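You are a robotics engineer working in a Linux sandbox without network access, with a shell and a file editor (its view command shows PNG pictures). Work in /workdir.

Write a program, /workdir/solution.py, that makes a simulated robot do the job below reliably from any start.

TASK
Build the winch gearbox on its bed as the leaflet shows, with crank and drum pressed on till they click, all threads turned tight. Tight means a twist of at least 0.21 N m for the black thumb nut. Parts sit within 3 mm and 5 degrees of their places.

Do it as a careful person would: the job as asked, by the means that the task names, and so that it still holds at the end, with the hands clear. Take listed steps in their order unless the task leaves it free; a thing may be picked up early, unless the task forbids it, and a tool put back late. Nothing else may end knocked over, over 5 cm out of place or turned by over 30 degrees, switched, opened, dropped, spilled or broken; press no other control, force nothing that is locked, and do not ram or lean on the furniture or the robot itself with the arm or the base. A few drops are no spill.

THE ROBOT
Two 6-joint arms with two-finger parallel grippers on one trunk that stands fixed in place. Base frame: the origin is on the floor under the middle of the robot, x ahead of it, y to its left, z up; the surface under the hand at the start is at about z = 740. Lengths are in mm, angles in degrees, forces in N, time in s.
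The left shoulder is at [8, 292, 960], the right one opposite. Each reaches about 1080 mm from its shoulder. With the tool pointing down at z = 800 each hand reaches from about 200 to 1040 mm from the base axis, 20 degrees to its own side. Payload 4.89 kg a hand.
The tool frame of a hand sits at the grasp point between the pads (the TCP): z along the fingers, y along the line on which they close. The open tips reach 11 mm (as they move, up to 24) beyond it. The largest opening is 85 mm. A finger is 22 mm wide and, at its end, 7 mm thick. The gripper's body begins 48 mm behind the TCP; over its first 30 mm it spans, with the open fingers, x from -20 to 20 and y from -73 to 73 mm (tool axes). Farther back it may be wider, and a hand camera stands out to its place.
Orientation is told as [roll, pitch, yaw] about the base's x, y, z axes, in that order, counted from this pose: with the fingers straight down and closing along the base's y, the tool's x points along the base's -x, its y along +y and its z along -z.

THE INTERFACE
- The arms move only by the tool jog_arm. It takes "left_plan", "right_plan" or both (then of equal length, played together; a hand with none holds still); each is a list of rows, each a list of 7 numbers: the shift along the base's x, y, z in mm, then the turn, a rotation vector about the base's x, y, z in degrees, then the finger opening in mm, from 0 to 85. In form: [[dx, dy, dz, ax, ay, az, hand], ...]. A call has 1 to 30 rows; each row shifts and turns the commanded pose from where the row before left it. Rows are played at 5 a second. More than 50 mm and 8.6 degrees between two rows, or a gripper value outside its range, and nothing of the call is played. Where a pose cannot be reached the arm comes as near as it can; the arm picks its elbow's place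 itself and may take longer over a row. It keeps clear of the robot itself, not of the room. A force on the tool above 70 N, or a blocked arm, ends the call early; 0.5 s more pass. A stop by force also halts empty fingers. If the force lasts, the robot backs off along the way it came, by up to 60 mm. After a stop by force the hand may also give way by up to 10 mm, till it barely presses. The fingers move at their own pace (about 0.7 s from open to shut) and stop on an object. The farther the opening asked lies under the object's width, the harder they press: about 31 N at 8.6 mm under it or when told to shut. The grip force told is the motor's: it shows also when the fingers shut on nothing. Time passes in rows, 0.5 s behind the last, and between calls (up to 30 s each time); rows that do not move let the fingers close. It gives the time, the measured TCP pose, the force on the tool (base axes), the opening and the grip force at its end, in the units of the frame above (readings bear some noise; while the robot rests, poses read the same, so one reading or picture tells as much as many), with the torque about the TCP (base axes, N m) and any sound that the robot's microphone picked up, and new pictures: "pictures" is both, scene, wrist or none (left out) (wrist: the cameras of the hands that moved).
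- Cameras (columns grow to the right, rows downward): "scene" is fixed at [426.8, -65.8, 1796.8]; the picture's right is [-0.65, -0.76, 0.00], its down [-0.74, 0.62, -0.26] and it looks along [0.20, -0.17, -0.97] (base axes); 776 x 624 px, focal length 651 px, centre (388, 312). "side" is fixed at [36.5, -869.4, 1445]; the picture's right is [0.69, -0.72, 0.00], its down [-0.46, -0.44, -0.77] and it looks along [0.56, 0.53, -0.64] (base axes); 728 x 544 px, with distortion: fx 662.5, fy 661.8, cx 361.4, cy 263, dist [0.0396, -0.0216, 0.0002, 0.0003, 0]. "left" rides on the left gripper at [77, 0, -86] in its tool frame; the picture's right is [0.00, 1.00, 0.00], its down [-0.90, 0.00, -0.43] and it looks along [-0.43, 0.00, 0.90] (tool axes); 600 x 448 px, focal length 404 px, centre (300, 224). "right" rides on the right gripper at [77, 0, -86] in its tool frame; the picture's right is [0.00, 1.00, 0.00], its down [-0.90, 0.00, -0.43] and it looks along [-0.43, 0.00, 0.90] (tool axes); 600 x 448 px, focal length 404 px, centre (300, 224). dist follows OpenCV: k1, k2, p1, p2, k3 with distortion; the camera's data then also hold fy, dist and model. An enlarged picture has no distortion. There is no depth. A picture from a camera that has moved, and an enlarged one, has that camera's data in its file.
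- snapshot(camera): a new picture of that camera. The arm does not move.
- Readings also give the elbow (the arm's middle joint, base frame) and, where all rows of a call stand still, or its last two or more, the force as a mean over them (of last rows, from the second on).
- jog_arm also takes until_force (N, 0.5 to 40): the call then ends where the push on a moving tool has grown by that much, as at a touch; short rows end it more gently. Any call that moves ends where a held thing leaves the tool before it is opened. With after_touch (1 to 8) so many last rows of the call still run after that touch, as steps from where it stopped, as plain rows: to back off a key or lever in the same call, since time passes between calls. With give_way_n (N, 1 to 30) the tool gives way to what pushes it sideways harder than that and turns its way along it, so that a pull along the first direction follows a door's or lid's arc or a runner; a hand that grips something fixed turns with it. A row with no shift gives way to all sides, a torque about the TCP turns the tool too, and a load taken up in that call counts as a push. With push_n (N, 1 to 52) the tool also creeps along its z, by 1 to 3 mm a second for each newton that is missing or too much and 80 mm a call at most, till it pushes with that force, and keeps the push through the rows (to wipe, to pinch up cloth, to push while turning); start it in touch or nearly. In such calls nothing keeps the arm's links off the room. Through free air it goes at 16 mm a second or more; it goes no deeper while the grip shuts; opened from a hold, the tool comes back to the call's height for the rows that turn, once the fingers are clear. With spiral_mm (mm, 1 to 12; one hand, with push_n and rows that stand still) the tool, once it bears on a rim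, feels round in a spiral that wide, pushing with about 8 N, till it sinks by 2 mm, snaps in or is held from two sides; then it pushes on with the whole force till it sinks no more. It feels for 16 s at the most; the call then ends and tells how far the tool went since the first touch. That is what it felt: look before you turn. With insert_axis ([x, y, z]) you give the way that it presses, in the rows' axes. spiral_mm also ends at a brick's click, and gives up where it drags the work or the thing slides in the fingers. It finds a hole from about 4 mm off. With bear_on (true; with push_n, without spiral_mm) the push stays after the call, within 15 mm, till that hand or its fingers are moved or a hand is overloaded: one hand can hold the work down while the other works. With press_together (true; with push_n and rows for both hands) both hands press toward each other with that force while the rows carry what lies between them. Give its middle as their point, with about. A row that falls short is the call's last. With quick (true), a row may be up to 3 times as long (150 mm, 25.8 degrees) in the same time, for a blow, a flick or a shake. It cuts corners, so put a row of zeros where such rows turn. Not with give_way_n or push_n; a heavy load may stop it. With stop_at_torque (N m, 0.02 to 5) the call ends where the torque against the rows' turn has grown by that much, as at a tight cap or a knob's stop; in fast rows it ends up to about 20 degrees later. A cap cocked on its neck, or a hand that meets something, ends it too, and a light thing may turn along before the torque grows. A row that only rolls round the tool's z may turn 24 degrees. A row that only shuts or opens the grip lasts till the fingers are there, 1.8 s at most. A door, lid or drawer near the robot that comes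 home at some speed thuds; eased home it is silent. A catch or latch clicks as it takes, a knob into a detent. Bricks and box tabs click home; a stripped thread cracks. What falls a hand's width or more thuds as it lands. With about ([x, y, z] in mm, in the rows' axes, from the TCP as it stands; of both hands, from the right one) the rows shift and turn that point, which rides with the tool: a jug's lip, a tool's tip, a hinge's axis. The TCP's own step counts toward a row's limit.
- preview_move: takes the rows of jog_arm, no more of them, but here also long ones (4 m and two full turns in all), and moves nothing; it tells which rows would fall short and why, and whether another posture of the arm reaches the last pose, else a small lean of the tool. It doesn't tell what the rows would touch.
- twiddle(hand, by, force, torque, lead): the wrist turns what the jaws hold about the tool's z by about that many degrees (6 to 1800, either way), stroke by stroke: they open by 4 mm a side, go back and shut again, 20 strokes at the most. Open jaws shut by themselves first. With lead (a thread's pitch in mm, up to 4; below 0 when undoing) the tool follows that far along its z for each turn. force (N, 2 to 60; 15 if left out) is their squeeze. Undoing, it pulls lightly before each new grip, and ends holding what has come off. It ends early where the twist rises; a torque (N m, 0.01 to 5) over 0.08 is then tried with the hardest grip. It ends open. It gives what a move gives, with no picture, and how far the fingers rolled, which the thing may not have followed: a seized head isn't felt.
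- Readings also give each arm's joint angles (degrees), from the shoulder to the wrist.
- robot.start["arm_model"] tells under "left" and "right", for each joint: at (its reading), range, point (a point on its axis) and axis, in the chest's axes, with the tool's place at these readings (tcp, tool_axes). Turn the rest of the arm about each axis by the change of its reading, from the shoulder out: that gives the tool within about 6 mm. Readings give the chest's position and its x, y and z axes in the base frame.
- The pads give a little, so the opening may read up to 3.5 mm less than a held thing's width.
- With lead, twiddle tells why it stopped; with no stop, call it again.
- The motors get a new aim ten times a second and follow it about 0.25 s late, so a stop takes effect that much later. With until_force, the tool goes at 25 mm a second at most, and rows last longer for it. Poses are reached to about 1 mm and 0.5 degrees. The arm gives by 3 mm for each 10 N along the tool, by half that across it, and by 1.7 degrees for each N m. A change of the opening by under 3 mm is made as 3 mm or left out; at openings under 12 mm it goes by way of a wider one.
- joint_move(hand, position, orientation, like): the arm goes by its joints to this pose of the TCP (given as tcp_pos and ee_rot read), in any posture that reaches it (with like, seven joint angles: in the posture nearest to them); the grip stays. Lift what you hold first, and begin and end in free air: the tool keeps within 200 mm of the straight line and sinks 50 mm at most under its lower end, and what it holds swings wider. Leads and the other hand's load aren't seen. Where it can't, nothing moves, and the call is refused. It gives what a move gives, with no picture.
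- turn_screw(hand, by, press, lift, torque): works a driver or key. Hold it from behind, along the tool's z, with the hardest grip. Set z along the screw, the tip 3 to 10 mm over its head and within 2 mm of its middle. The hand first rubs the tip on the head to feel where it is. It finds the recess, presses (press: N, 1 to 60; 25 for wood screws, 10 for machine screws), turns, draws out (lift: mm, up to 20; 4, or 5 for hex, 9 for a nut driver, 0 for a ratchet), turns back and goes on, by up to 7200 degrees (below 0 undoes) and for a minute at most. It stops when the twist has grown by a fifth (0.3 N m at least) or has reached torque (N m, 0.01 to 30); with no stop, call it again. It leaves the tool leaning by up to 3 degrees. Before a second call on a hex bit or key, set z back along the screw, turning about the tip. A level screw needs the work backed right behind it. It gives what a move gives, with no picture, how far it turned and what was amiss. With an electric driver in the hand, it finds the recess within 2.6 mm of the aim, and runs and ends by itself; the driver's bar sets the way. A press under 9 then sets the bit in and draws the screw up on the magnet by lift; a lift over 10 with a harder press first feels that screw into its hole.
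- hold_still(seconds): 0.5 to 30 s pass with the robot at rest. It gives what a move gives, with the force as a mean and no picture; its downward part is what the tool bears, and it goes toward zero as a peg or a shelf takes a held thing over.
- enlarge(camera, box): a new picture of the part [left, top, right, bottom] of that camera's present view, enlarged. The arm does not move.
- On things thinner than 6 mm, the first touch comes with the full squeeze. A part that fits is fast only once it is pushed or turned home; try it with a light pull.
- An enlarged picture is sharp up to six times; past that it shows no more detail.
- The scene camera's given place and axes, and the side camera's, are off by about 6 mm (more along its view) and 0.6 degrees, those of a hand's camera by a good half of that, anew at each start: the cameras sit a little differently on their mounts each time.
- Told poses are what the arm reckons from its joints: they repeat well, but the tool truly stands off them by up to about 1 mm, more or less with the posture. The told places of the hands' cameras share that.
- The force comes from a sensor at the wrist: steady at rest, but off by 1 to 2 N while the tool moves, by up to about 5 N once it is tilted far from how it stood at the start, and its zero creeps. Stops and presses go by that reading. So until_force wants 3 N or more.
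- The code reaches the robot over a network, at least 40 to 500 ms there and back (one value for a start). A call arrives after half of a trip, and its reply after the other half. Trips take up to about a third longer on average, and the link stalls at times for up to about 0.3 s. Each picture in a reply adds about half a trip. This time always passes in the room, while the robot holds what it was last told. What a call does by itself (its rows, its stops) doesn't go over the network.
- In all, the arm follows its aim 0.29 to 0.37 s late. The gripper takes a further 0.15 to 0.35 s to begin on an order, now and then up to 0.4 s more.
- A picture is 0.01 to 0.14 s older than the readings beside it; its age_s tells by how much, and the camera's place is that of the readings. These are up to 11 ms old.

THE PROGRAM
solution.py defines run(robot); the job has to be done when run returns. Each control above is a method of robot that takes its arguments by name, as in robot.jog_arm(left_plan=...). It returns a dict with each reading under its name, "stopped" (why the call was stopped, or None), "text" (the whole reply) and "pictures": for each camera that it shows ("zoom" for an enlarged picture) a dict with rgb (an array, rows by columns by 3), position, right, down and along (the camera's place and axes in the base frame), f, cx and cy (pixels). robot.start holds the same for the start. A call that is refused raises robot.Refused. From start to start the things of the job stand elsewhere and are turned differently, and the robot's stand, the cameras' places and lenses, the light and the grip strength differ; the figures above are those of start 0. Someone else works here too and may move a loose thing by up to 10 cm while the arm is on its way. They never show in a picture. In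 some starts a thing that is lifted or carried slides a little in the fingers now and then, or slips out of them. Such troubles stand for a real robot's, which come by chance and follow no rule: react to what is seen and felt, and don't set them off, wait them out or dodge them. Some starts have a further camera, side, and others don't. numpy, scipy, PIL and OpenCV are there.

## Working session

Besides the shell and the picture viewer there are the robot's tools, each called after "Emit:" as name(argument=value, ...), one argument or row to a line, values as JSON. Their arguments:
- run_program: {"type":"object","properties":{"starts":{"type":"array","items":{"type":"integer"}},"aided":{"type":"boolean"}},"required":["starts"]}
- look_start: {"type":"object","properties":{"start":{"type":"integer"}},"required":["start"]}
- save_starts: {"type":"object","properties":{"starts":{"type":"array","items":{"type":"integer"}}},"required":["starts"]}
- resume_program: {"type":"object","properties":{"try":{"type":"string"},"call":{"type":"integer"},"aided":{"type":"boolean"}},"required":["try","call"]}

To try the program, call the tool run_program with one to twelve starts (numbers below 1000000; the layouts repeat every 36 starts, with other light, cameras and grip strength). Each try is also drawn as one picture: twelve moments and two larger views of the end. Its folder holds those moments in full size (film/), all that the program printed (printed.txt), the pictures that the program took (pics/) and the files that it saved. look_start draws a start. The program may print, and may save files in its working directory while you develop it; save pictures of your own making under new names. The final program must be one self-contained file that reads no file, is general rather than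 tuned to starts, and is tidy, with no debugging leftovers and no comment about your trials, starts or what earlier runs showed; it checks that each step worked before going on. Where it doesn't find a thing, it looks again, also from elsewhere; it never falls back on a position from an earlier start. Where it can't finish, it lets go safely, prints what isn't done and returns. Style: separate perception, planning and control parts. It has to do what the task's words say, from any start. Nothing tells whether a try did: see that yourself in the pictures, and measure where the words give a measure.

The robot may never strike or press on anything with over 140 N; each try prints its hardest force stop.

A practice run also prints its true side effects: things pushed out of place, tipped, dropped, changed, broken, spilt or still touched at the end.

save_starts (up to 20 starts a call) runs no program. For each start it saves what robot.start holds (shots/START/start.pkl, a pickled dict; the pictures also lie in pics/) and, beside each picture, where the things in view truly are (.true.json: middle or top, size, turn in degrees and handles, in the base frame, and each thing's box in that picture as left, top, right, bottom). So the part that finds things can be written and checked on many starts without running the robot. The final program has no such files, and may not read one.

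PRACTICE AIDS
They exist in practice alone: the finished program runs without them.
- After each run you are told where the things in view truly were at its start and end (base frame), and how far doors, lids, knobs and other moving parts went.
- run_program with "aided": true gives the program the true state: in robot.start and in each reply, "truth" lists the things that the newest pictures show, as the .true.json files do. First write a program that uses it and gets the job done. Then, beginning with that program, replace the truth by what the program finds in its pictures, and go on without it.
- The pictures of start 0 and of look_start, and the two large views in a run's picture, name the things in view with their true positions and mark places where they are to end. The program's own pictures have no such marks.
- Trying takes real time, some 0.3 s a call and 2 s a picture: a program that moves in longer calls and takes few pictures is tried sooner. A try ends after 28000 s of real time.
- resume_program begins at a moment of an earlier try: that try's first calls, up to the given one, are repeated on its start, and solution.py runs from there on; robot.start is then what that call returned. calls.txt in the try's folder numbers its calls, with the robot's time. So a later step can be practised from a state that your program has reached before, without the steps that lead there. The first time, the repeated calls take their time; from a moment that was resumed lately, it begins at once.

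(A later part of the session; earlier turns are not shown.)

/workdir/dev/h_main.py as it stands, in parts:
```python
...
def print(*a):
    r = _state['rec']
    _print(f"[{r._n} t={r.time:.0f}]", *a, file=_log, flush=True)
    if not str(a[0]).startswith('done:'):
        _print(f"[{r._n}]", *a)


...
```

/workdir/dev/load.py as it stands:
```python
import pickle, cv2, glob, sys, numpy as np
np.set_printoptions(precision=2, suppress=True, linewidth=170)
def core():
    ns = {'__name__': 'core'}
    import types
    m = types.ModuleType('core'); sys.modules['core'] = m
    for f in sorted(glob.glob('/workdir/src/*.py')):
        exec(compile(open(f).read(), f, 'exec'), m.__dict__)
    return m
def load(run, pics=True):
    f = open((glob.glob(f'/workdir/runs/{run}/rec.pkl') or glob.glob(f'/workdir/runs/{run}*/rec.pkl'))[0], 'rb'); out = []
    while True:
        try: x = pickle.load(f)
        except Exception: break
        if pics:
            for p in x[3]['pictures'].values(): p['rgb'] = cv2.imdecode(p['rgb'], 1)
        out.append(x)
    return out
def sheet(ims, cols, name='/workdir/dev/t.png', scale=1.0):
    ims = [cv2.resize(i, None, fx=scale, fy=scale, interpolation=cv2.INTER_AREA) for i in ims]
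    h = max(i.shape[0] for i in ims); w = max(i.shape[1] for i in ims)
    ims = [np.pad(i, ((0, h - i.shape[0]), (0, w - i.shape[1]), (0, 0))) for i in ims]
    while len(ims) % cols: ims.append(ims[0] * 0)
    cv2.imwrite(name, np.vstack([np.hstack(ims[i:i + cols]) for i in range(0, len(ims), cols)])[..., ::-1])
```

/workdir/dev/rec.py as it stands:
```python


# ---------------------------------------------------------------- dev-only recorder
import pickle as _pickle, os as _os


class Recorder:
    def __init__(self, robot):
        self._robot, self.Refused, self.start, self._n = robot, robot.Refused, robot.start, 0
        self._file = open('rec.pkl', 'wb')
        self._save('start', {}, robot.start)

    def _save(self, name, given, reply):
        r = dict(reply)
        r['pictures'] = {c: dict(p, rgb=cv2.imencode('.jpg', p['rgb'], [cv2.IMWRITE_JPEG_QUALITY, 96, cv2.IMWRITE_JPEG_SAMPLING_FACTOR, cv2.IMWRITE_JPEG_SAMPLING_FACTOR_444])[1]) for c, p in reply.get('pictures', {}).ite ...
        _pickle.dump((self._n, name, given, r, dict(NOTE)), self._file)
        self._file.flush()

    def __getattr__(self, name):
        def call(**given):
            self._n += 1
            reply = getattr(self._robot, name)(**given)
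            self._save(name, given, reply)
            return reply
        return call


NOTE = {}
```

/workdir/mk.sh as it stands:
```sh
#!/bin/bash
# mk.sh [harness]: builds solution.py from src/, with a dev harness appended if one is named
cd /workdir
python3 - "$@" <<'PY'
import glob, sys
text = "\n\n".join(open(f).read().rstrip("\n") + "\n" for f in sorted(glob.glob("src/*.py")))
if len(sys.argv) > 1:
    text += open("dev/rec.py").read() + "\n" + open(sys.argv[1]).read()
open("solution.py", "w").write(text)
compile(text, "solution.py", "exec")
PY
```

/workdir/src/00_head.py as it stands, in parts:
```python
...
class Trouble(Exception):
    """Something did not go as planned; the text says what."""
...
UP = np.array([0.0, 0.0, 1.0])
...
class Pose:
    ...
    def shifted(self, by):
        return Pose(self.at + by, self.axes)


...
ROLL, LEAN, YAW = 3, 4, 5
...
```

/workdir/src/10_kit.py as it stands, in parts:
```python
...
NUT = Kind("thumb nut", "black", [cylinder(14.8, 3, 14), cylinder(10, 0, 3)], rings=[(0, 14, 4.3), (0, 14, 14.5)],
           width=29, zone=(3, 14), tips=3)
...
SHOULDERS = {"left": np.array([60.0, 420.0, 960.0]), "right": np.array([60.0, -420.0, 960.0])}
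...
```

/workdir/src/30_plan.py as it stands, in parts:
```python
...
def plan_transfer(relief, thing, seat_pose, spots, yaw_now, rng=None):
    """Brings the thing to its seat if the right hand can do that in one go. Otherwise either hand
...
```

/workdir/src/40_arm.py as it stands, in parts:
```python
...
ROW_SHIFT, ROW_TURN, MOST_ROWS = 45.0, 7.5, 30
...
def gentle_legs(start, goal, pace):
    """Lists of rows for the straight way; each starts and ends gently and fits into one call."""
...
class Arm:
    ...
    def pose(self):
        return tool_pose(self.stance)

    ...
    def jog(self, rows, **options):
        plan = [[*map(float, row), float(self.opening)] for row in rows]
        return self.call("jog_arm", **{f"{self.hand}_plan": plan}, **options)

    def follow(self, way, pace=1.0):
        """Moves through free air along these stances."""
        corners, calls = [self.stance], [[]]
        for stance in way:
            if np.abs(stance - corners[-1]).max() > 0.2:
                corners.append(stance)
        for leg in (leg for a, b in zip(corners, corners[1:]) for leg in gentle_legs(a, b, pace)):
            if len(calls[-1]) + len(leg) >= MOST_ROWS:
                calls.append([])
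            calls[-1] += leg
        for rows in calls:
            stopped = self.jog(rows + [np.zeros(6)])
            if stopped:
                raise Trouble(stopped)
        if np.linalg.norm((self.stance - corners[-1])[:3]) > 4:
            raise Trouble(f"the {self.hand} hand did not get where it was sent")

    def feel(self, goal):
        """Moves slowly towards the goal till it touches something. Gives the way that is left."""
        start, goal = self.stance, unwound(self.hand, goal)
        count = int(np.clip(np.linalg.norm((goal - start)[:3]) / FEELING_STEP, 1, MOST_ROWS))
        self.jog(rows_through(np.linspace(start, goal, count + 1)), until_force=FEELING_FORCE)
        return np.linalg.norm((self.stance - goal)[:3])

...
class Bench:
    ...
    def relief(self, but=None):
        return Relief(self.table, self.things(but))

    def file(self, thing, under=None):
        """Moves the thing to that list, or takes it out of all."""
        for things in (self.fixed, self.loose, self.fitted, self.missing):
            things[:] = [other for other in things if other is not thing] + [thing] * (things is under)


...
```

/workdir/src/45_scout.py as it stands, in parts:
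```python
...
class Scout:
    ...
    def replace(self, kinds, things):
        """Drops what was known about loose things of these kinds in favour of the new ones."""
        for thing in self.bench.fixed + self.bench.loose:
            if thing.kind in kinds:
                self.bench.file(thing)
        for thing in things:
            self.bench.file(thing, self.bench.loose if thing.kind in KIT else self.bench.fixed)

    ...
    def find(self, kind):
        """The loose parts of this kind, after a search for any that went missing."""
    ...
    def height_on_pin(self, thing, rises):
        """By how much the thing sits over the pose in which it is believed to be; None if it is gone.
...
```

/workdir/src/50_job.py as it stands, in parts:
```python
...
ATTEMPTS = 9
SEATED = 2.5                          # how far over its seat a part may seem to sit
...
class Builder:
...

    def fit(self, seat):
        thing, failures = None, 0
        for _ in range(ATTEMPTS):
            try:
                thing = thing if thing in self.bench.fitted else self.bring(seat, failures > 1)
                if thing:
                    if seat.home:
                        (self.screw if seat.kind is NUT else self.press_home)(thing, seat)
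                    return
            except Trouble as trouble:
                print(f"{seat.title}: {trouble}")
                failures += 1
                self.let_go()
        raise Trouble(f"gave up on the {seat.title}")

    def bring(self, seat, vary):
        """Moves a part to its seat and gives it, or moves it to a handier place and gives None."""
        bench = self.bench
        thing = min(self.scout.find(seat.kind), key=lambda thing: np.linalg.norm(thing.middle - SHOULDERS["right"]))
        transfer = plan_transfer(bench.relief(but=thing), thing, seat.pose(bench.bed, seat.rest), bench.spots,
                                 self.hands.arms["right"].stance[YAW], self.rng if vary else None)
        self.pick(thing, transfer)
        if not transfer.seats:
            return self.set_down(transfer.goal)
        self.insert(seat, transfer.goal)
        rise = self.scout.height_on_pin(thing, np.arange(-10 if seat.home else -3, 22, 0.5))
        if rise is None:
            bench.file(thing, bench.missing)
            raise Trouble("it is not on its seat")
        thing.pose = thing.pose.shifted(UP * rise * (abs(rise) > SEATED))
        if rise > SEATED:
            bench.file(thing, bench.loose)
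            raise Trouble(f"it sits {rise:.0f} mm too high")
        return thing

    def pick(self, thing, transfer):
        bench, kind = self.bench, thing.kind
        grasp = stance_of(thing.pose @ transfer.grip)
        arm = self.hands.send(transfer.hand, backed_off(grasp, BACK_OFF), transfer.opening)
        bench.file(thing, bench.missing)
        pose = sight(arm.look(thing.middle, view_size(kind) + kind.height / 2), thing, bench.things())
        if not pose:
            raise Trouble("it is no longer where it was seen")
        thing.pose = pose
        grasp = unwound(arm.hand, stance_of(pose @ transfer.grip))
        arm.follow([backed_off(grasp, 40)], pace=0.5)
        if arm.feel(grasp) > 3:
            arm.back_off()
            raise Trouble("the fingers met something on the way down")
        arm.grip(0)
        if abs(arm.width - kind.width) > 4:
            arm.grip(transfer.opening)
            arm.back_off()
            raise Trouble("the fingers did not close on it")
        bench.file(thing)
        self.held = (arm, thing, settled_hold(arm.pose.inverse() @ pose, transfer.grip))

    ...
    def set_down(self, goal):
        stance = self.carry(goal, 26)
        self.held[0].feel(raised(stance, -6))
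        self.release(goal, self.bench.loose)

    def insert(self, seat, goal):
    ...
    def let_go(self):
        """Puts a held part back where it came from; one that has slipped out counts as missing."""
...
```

```bash
cd /workdir && python3 - <<'E'
import sys; sys.path.insert(0,'dev')
from load import *
for run in ['013_start0','013_start3','013_start14']:
    R=load(run,False); prev=None; res=[]
    for n,name,g,r,note in R:
        if name=='enlarge': continue
        if prev is not None and 'right_plan' in g:
            d=np.array(r['right_tcp_pos'])-prev-np.array(g['right_plan'])[:,:3].sum(0)
            free=not r['stopped'] and 'push_n' not in g and np.abs(np.array(g['right_plan'])[:,:3].sum(0)).max()>1
            if np.abs(np.array(g['right_plan'])[:,:3]).max()>0: res.append(d if free and np.abs(d).max()<2.2 else [np.nan]*3)
        prev=np.array(r['right_tcp_pos'])
    res=np.array(res); a,b=res[:-1],res[1:]; ok=~np.isnan(a+b).any(1)
    print(run,np.nanstd(res,0),[np.corrcoef(a[ok,i],b[ok,i])[0,1].round(2) for i in range(3)])
R=load('013_start14',False)
for n in (57,69,70,82,83,85): print(n,R[n][3]['text'][:700],'\n')
print(R[85][3].keys())
E
```

```text
013_start0 [0.4  0.36 0.5 ] [np.float64(-0.34), np.float64(-0.28), np.float64(-0.37)]
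013_start3 [0.35 0.42 0.39] [np.float64(-0.32), np.float64(-0.25), np.float64(-0.34)]
013_start14 [0.36 0.45 0.42] [np.float64(-0.22), np.float64(-0.62), np.float64(-0.35)]
57 time_s: 129.5
left_tcp_pos: [420.1, 478.9, 1120.5]
left_ee_rot: [0.3, -0.2, 0.2]
left_ft_force: [-0.6, -0.7, -0.6]
left_moment: [0.08, -0.1, -0.01]
left_width: 85.1
left_finger_force: 0.1
left_joint angles: [-30.7, -21.2, 0.0, 110.4, 89.5, 90.1, -30.5]
left_elbow: [-68.0, 336.0, 1356.1]
right_tcp_pos: [832.1, -191.4, 807.7]
right_ee_rot: [-0.1, 0.2, 45.2]
right_ft_force: [-0.3, 0.6, 1.4]
right_moment: [-0.08, -0.02, 0.01]
right_width: 8.1
right_finger_force: 29.7
right_joint angles: [7.0, 53.0, 0.0, 62.0, 114.9, 90.2, -38.2]
right_elbow: [395.9, -372.0, 1216.0]
right joints allow a turn about the tool's z of: [210.0, -130.0]
chest position: [0.0, 0.0, 960.0]
chest axes: [[1.0, 0.0, 0.0], [0. 

69 time_s: 150.3
left_tcp_pos: [419.9, 478.9, 1120.5]
left_ee_rot: [0.3, -0.2, 0.2]
left_ft_force: [-0.7, -0.9, -0.2]
left_moment: [0.11, -0.11, 0.0]
left_width: 85.1
left_finger_force: 0.0
left_joint angles: [-30.7, -21.2, 0.0, 110.4, 89.5, 90.1, -30.5]
left_elbow: [-68.0, 336.0, 1356.1]
right_tcp_pos: [831.7, -230.2, 807.5]
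right_ee_rot: [-0.2, 0.6, 60.2]
right_ft_force: [-2.0, 0.2, 6.3]
right_moment: [-0.05, 0.11, 0.02]
right_width: 8.1
right_finger_force: 29.4
right_joint angles: [4.3, 51.7, 0.0, 64.7, 116.2, 90.6, -55.9]
right_elbow: [391.9, -387.8, 1224.1]
right joints allow a turn about the tool's z of: [230.0, -120.0]
chest position: [-0.2, 0.0, 960.0]
chest axes: [[1.0, 0.0, 0.0002], [ 

70 time_s: 152.1
left_tcp_pos: [420.1, 478.8, 1120.5]
left_ee_rot: [0.3, -0.2, 0.2]
left_ft_force: [-0.7, -0.7, -0.3]
left_mean force: [-0.61, -0.85, -0.15]
left_moment: [0.09, -0.1, 0.0]
left_width: 85.1
left_finger_force: 0.0
left_joint angles: [-30.7, -21.2, 0.0, 110.4, 89.5, 90.1, -30.5]
left_elbow: [-68.0, 336.0, 1356.1]
right_tcp_pos: [831.7, -230.2, 807.5]
right_ee_rot: [-0.2, 0.5, 60.2]
right_ft_force: [-0.1, 0.2, 0.2]
right_mean force: [0.03, 0.28, 0.36]
right_moment: [-0.04, -0.01, 0.01]
right_width: 17.6
right_finger_force: 0.1
right_joint angles: [4.3, 51.6, 0.0, 64.8, 116.2, 90.5, -55.9]
right_elbow: [391.9, -387.8, 1224.1]
right joints allow a turn about the tool's z of: [230.0, - 

82 time_s: 173.6
left_tcp_pos: [419.8, 478.9, 1120.6]
left_ee_rot: [0.3, -0.2, 0.2]
left_ft_force: [-0.5, -0.6, 0.2]
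left_mean force: [-0.5, -0.65, 0.09]
left_moment: [0.07, -0.07, 0.01]
left_width: 85.1
left_finger_force: 0.1
left_joint angles: [-30.7, -21.2, 0.0, 110.4, 89.5, 90.1, -30.5]
left_elbow: [-68.0, 336.0, 1356.1]
right_tcp_pos: [831.9, -268.5, 807.8]
right_ee_rot: [-0.1, -0.1, 60.1]
right_ft_force: [-3.7, 0.0, 10.0]
right_mean force: [-2.69, 0.17, 5.08]
right_moment: [-0.06, 0.13, 0.01]
right_width: 8.1
right_finger_force: 30.2
right_joint angles: [1.3, 50.4, 0.0, 67.2, 117.7, 89.9, -58.8]
right_elbow: [387.2, -406.0, 1230.9]
right joints allow a turn about the tool's z of: [230.0,  

83 time_s: 174.5
left_tcp_pos: [419.7, 479.0, 1120.6]
left_ee_rot: [0.3, -0.2, 0.2]
left_ft_force: [-0.6, -0.7, -0.1]
left_moment: [0.09, -0.09, 0.01]
left_width: 85.1
left_finger_force: 0.0
left_joint angles: [-30.7, -21.2, 0.0, 110.4, 89.5, 90.1, -30.5]
left_elbow: [-68.0, 336.0, 1356.1]
right_tcp_pos: [832.2, -268.0, 807.8]
right_ee_rot: [0.0, 0.5, 60.1]
right_ft_force: [-4.7, 0.7, 16.0]
right_moment: [-0.06, 0.09, 0.01]
right_width: 8.1
right_finger_force: 29.8
right_joint angles: [1.5, 50.7, 0.0, 66.5, 116.9, 90.4, -58.7]
right_elbow: [389.1, -404.7, 1229.0]
right joints allow a turn about the tool's z of: [230.0, -110.0]
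chest position: [-0.4, 0.1, 960.0]
chest axes: [[1.0, 0.0, 0.0004],  

85 time_s: 178.4
left_tcp_pos: [420.1, 478.8, 1120.5]
left_ee_rot: [0.3, -0.2, 0.2]
left_ft_force: [-0.3, -1.0, -0.3]
left_moment: [0.13, -0.05, 0.02]
left_width: 85.1
left_finger_force: 0.1
left_joint angles: [-30.7, -21.2, 0.0, 110.4, 89.5, 90.1, -30.5]
left_elbow: [-68.0, 336.0, 1356.1]
right_tcp_pos: [832.8, -267.1, 874.6]
right_ee_rot: [0.1, 0.6, 60.1]
right_ft_force: [-0.5, 0.4, -0.1]
right_moment: [-0.06, -0.06, 0.0]
right_width: 17.6
right_finger_force: 0.1
right_joint angles: [1.5, 46.8, 0.0, 63.1, 109.5, 90.4, -58.6]
right_elbow: [369.1, -405.0, 1251.0]
right joints allow a turn about the tool's z of: [230.0, -110.0]
chest position: [0.0, 0.0, 960.0]
chest axes: [[1.0, 0.0, 0.0], [0.0 

dict_keys(['stopped', 'text', 'time_s', 'left_tcp_pos', 'left_ee_rot', 'left_ft_force', 'left_moment', 'left_width', 'left_finger_force', 'left_joint angles', 'left_elbow', 'right_tcp_pos', 'right_ee_rot', 'right_ft_force', 'right_moment', 'right_width', 'right_finger_force', 'right_joint angles', 'right_elbow', "right joints allow a turn about the tool's z of", 'chest position', 'chest axes', 'truth', 'pictures'])
```

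```bash
cd /workdir && python3 - <<'E'
s=open('src/40_arm.py').read()
old=s[s.index("    def follow(self, way, pace=1.0):"):s.index("    def feel(self, goal):")]
new='''    def follow(self, way, pace=1.0):
        """Moves through free air along these stances, and makes up for what is missing at the end."""
        for rest in (way, way[-1:]):
            corners, calls = [self.stance], [[]]
            for stance in rest:
                if np.abs(stance - corners[-1]).max() > 0.2:
                    corners.append(stance)
            for leg in (leg for a, b in zip(corners, corners[1:]) for leg in gentle_legs(a, b, pace)):
                if len(calls[-1]) + len(leg) >= MOST_ROWS:
                    calls.append([])
                calls[-1] += leg
            for rows in calls:
                stopped = self.jog(rows + [np.zeros(6)])
                if stopped:
                    raise Trouble(stopped)
            if np.linalg.norm((self.stance - way[-1])[:3]) < 2.5:
                return
        raise Trouble(f"the {self.hand} hand did not get where it was sent")

'''
s=s.replace(old,new); open('src/40_arm.py','w').write(s)
s=open('src/50_job.py').read()
old=s[s.index("    def fit(self, seat):"):s.index("    def pick(self, thing, transfer):")]
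new='''    def fit(self, seat):
        failures = 0
        for _ in range(ATTEMPTS):
            try:
                if not self.seated(seat):
                    self.bring(seat, failures > 1)
                for thing in self.seated(seat):
                    self.check_seat(thing, seat)
                    if seat.home:
                        (self.screw if seat.kind is NUT else self.press_home)(thing, seat)
                    return
            except Trouble as trouble:
                print(f"{seat.title}: {trouble}")
                failures += 1
                self.let_go()
        raise Trouble(f"gave up on the {seat.title}")

    def seated(self, seat):
        """A list with the part that was put on this seat, if there is one."""
        place = seat.pose(self.bench.bed, seat.rest).at
        return [thing for thing in self.bench.fitted
                if thing.kind is seat.kind and np.linalg.norm((thing.pose.at - place)[:2]) < 5]

    def bring(self, seat, vary):
        """Moves a part to its seat, or else to a handier place."""
        bench = self.bench
        thing = min(self.scout.find(seat.kind), key=lambda thing: np.linalg.norm(thing.middle - SHOULDERS["right"]))
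        transfer = plan_transfer(bench.relief(but=thing), thing, seat.pose(bench.bed, seat.rest), bench.spots,
                                 self.hands.arms["right"].stance[YAW], self.rng if vary else None)
        self.pick(thing, transfer)
        if transfer.seats:
            self.insert(seat, transfer.goal)
        else:
            self.set_down(transfer.goal)

    def check_seat(self, thing, seat):
        rise = self.scout.height_on_pin(thing, np.arange(-10 if seat.home else -3, 22, 0.5))
        if rise is None:
            self.bench.file(thing, self.bench.missing)
            raise Trouble("it is not on its seat")
        thing.pose = thing.pose.shifted(UP * rise * (abs(rise) > SEATED))
        if rise > SEATED:
            self.bench.file(thing, self.bench.loose)
            raise Trouble(f"it sits {rise:.0f} mm too high")

'''
s=s.replace(old,new); open('src/50_job.py','w').write(s)
E
./mk.sh dev/h_main.py
```

```text
(no output)
```

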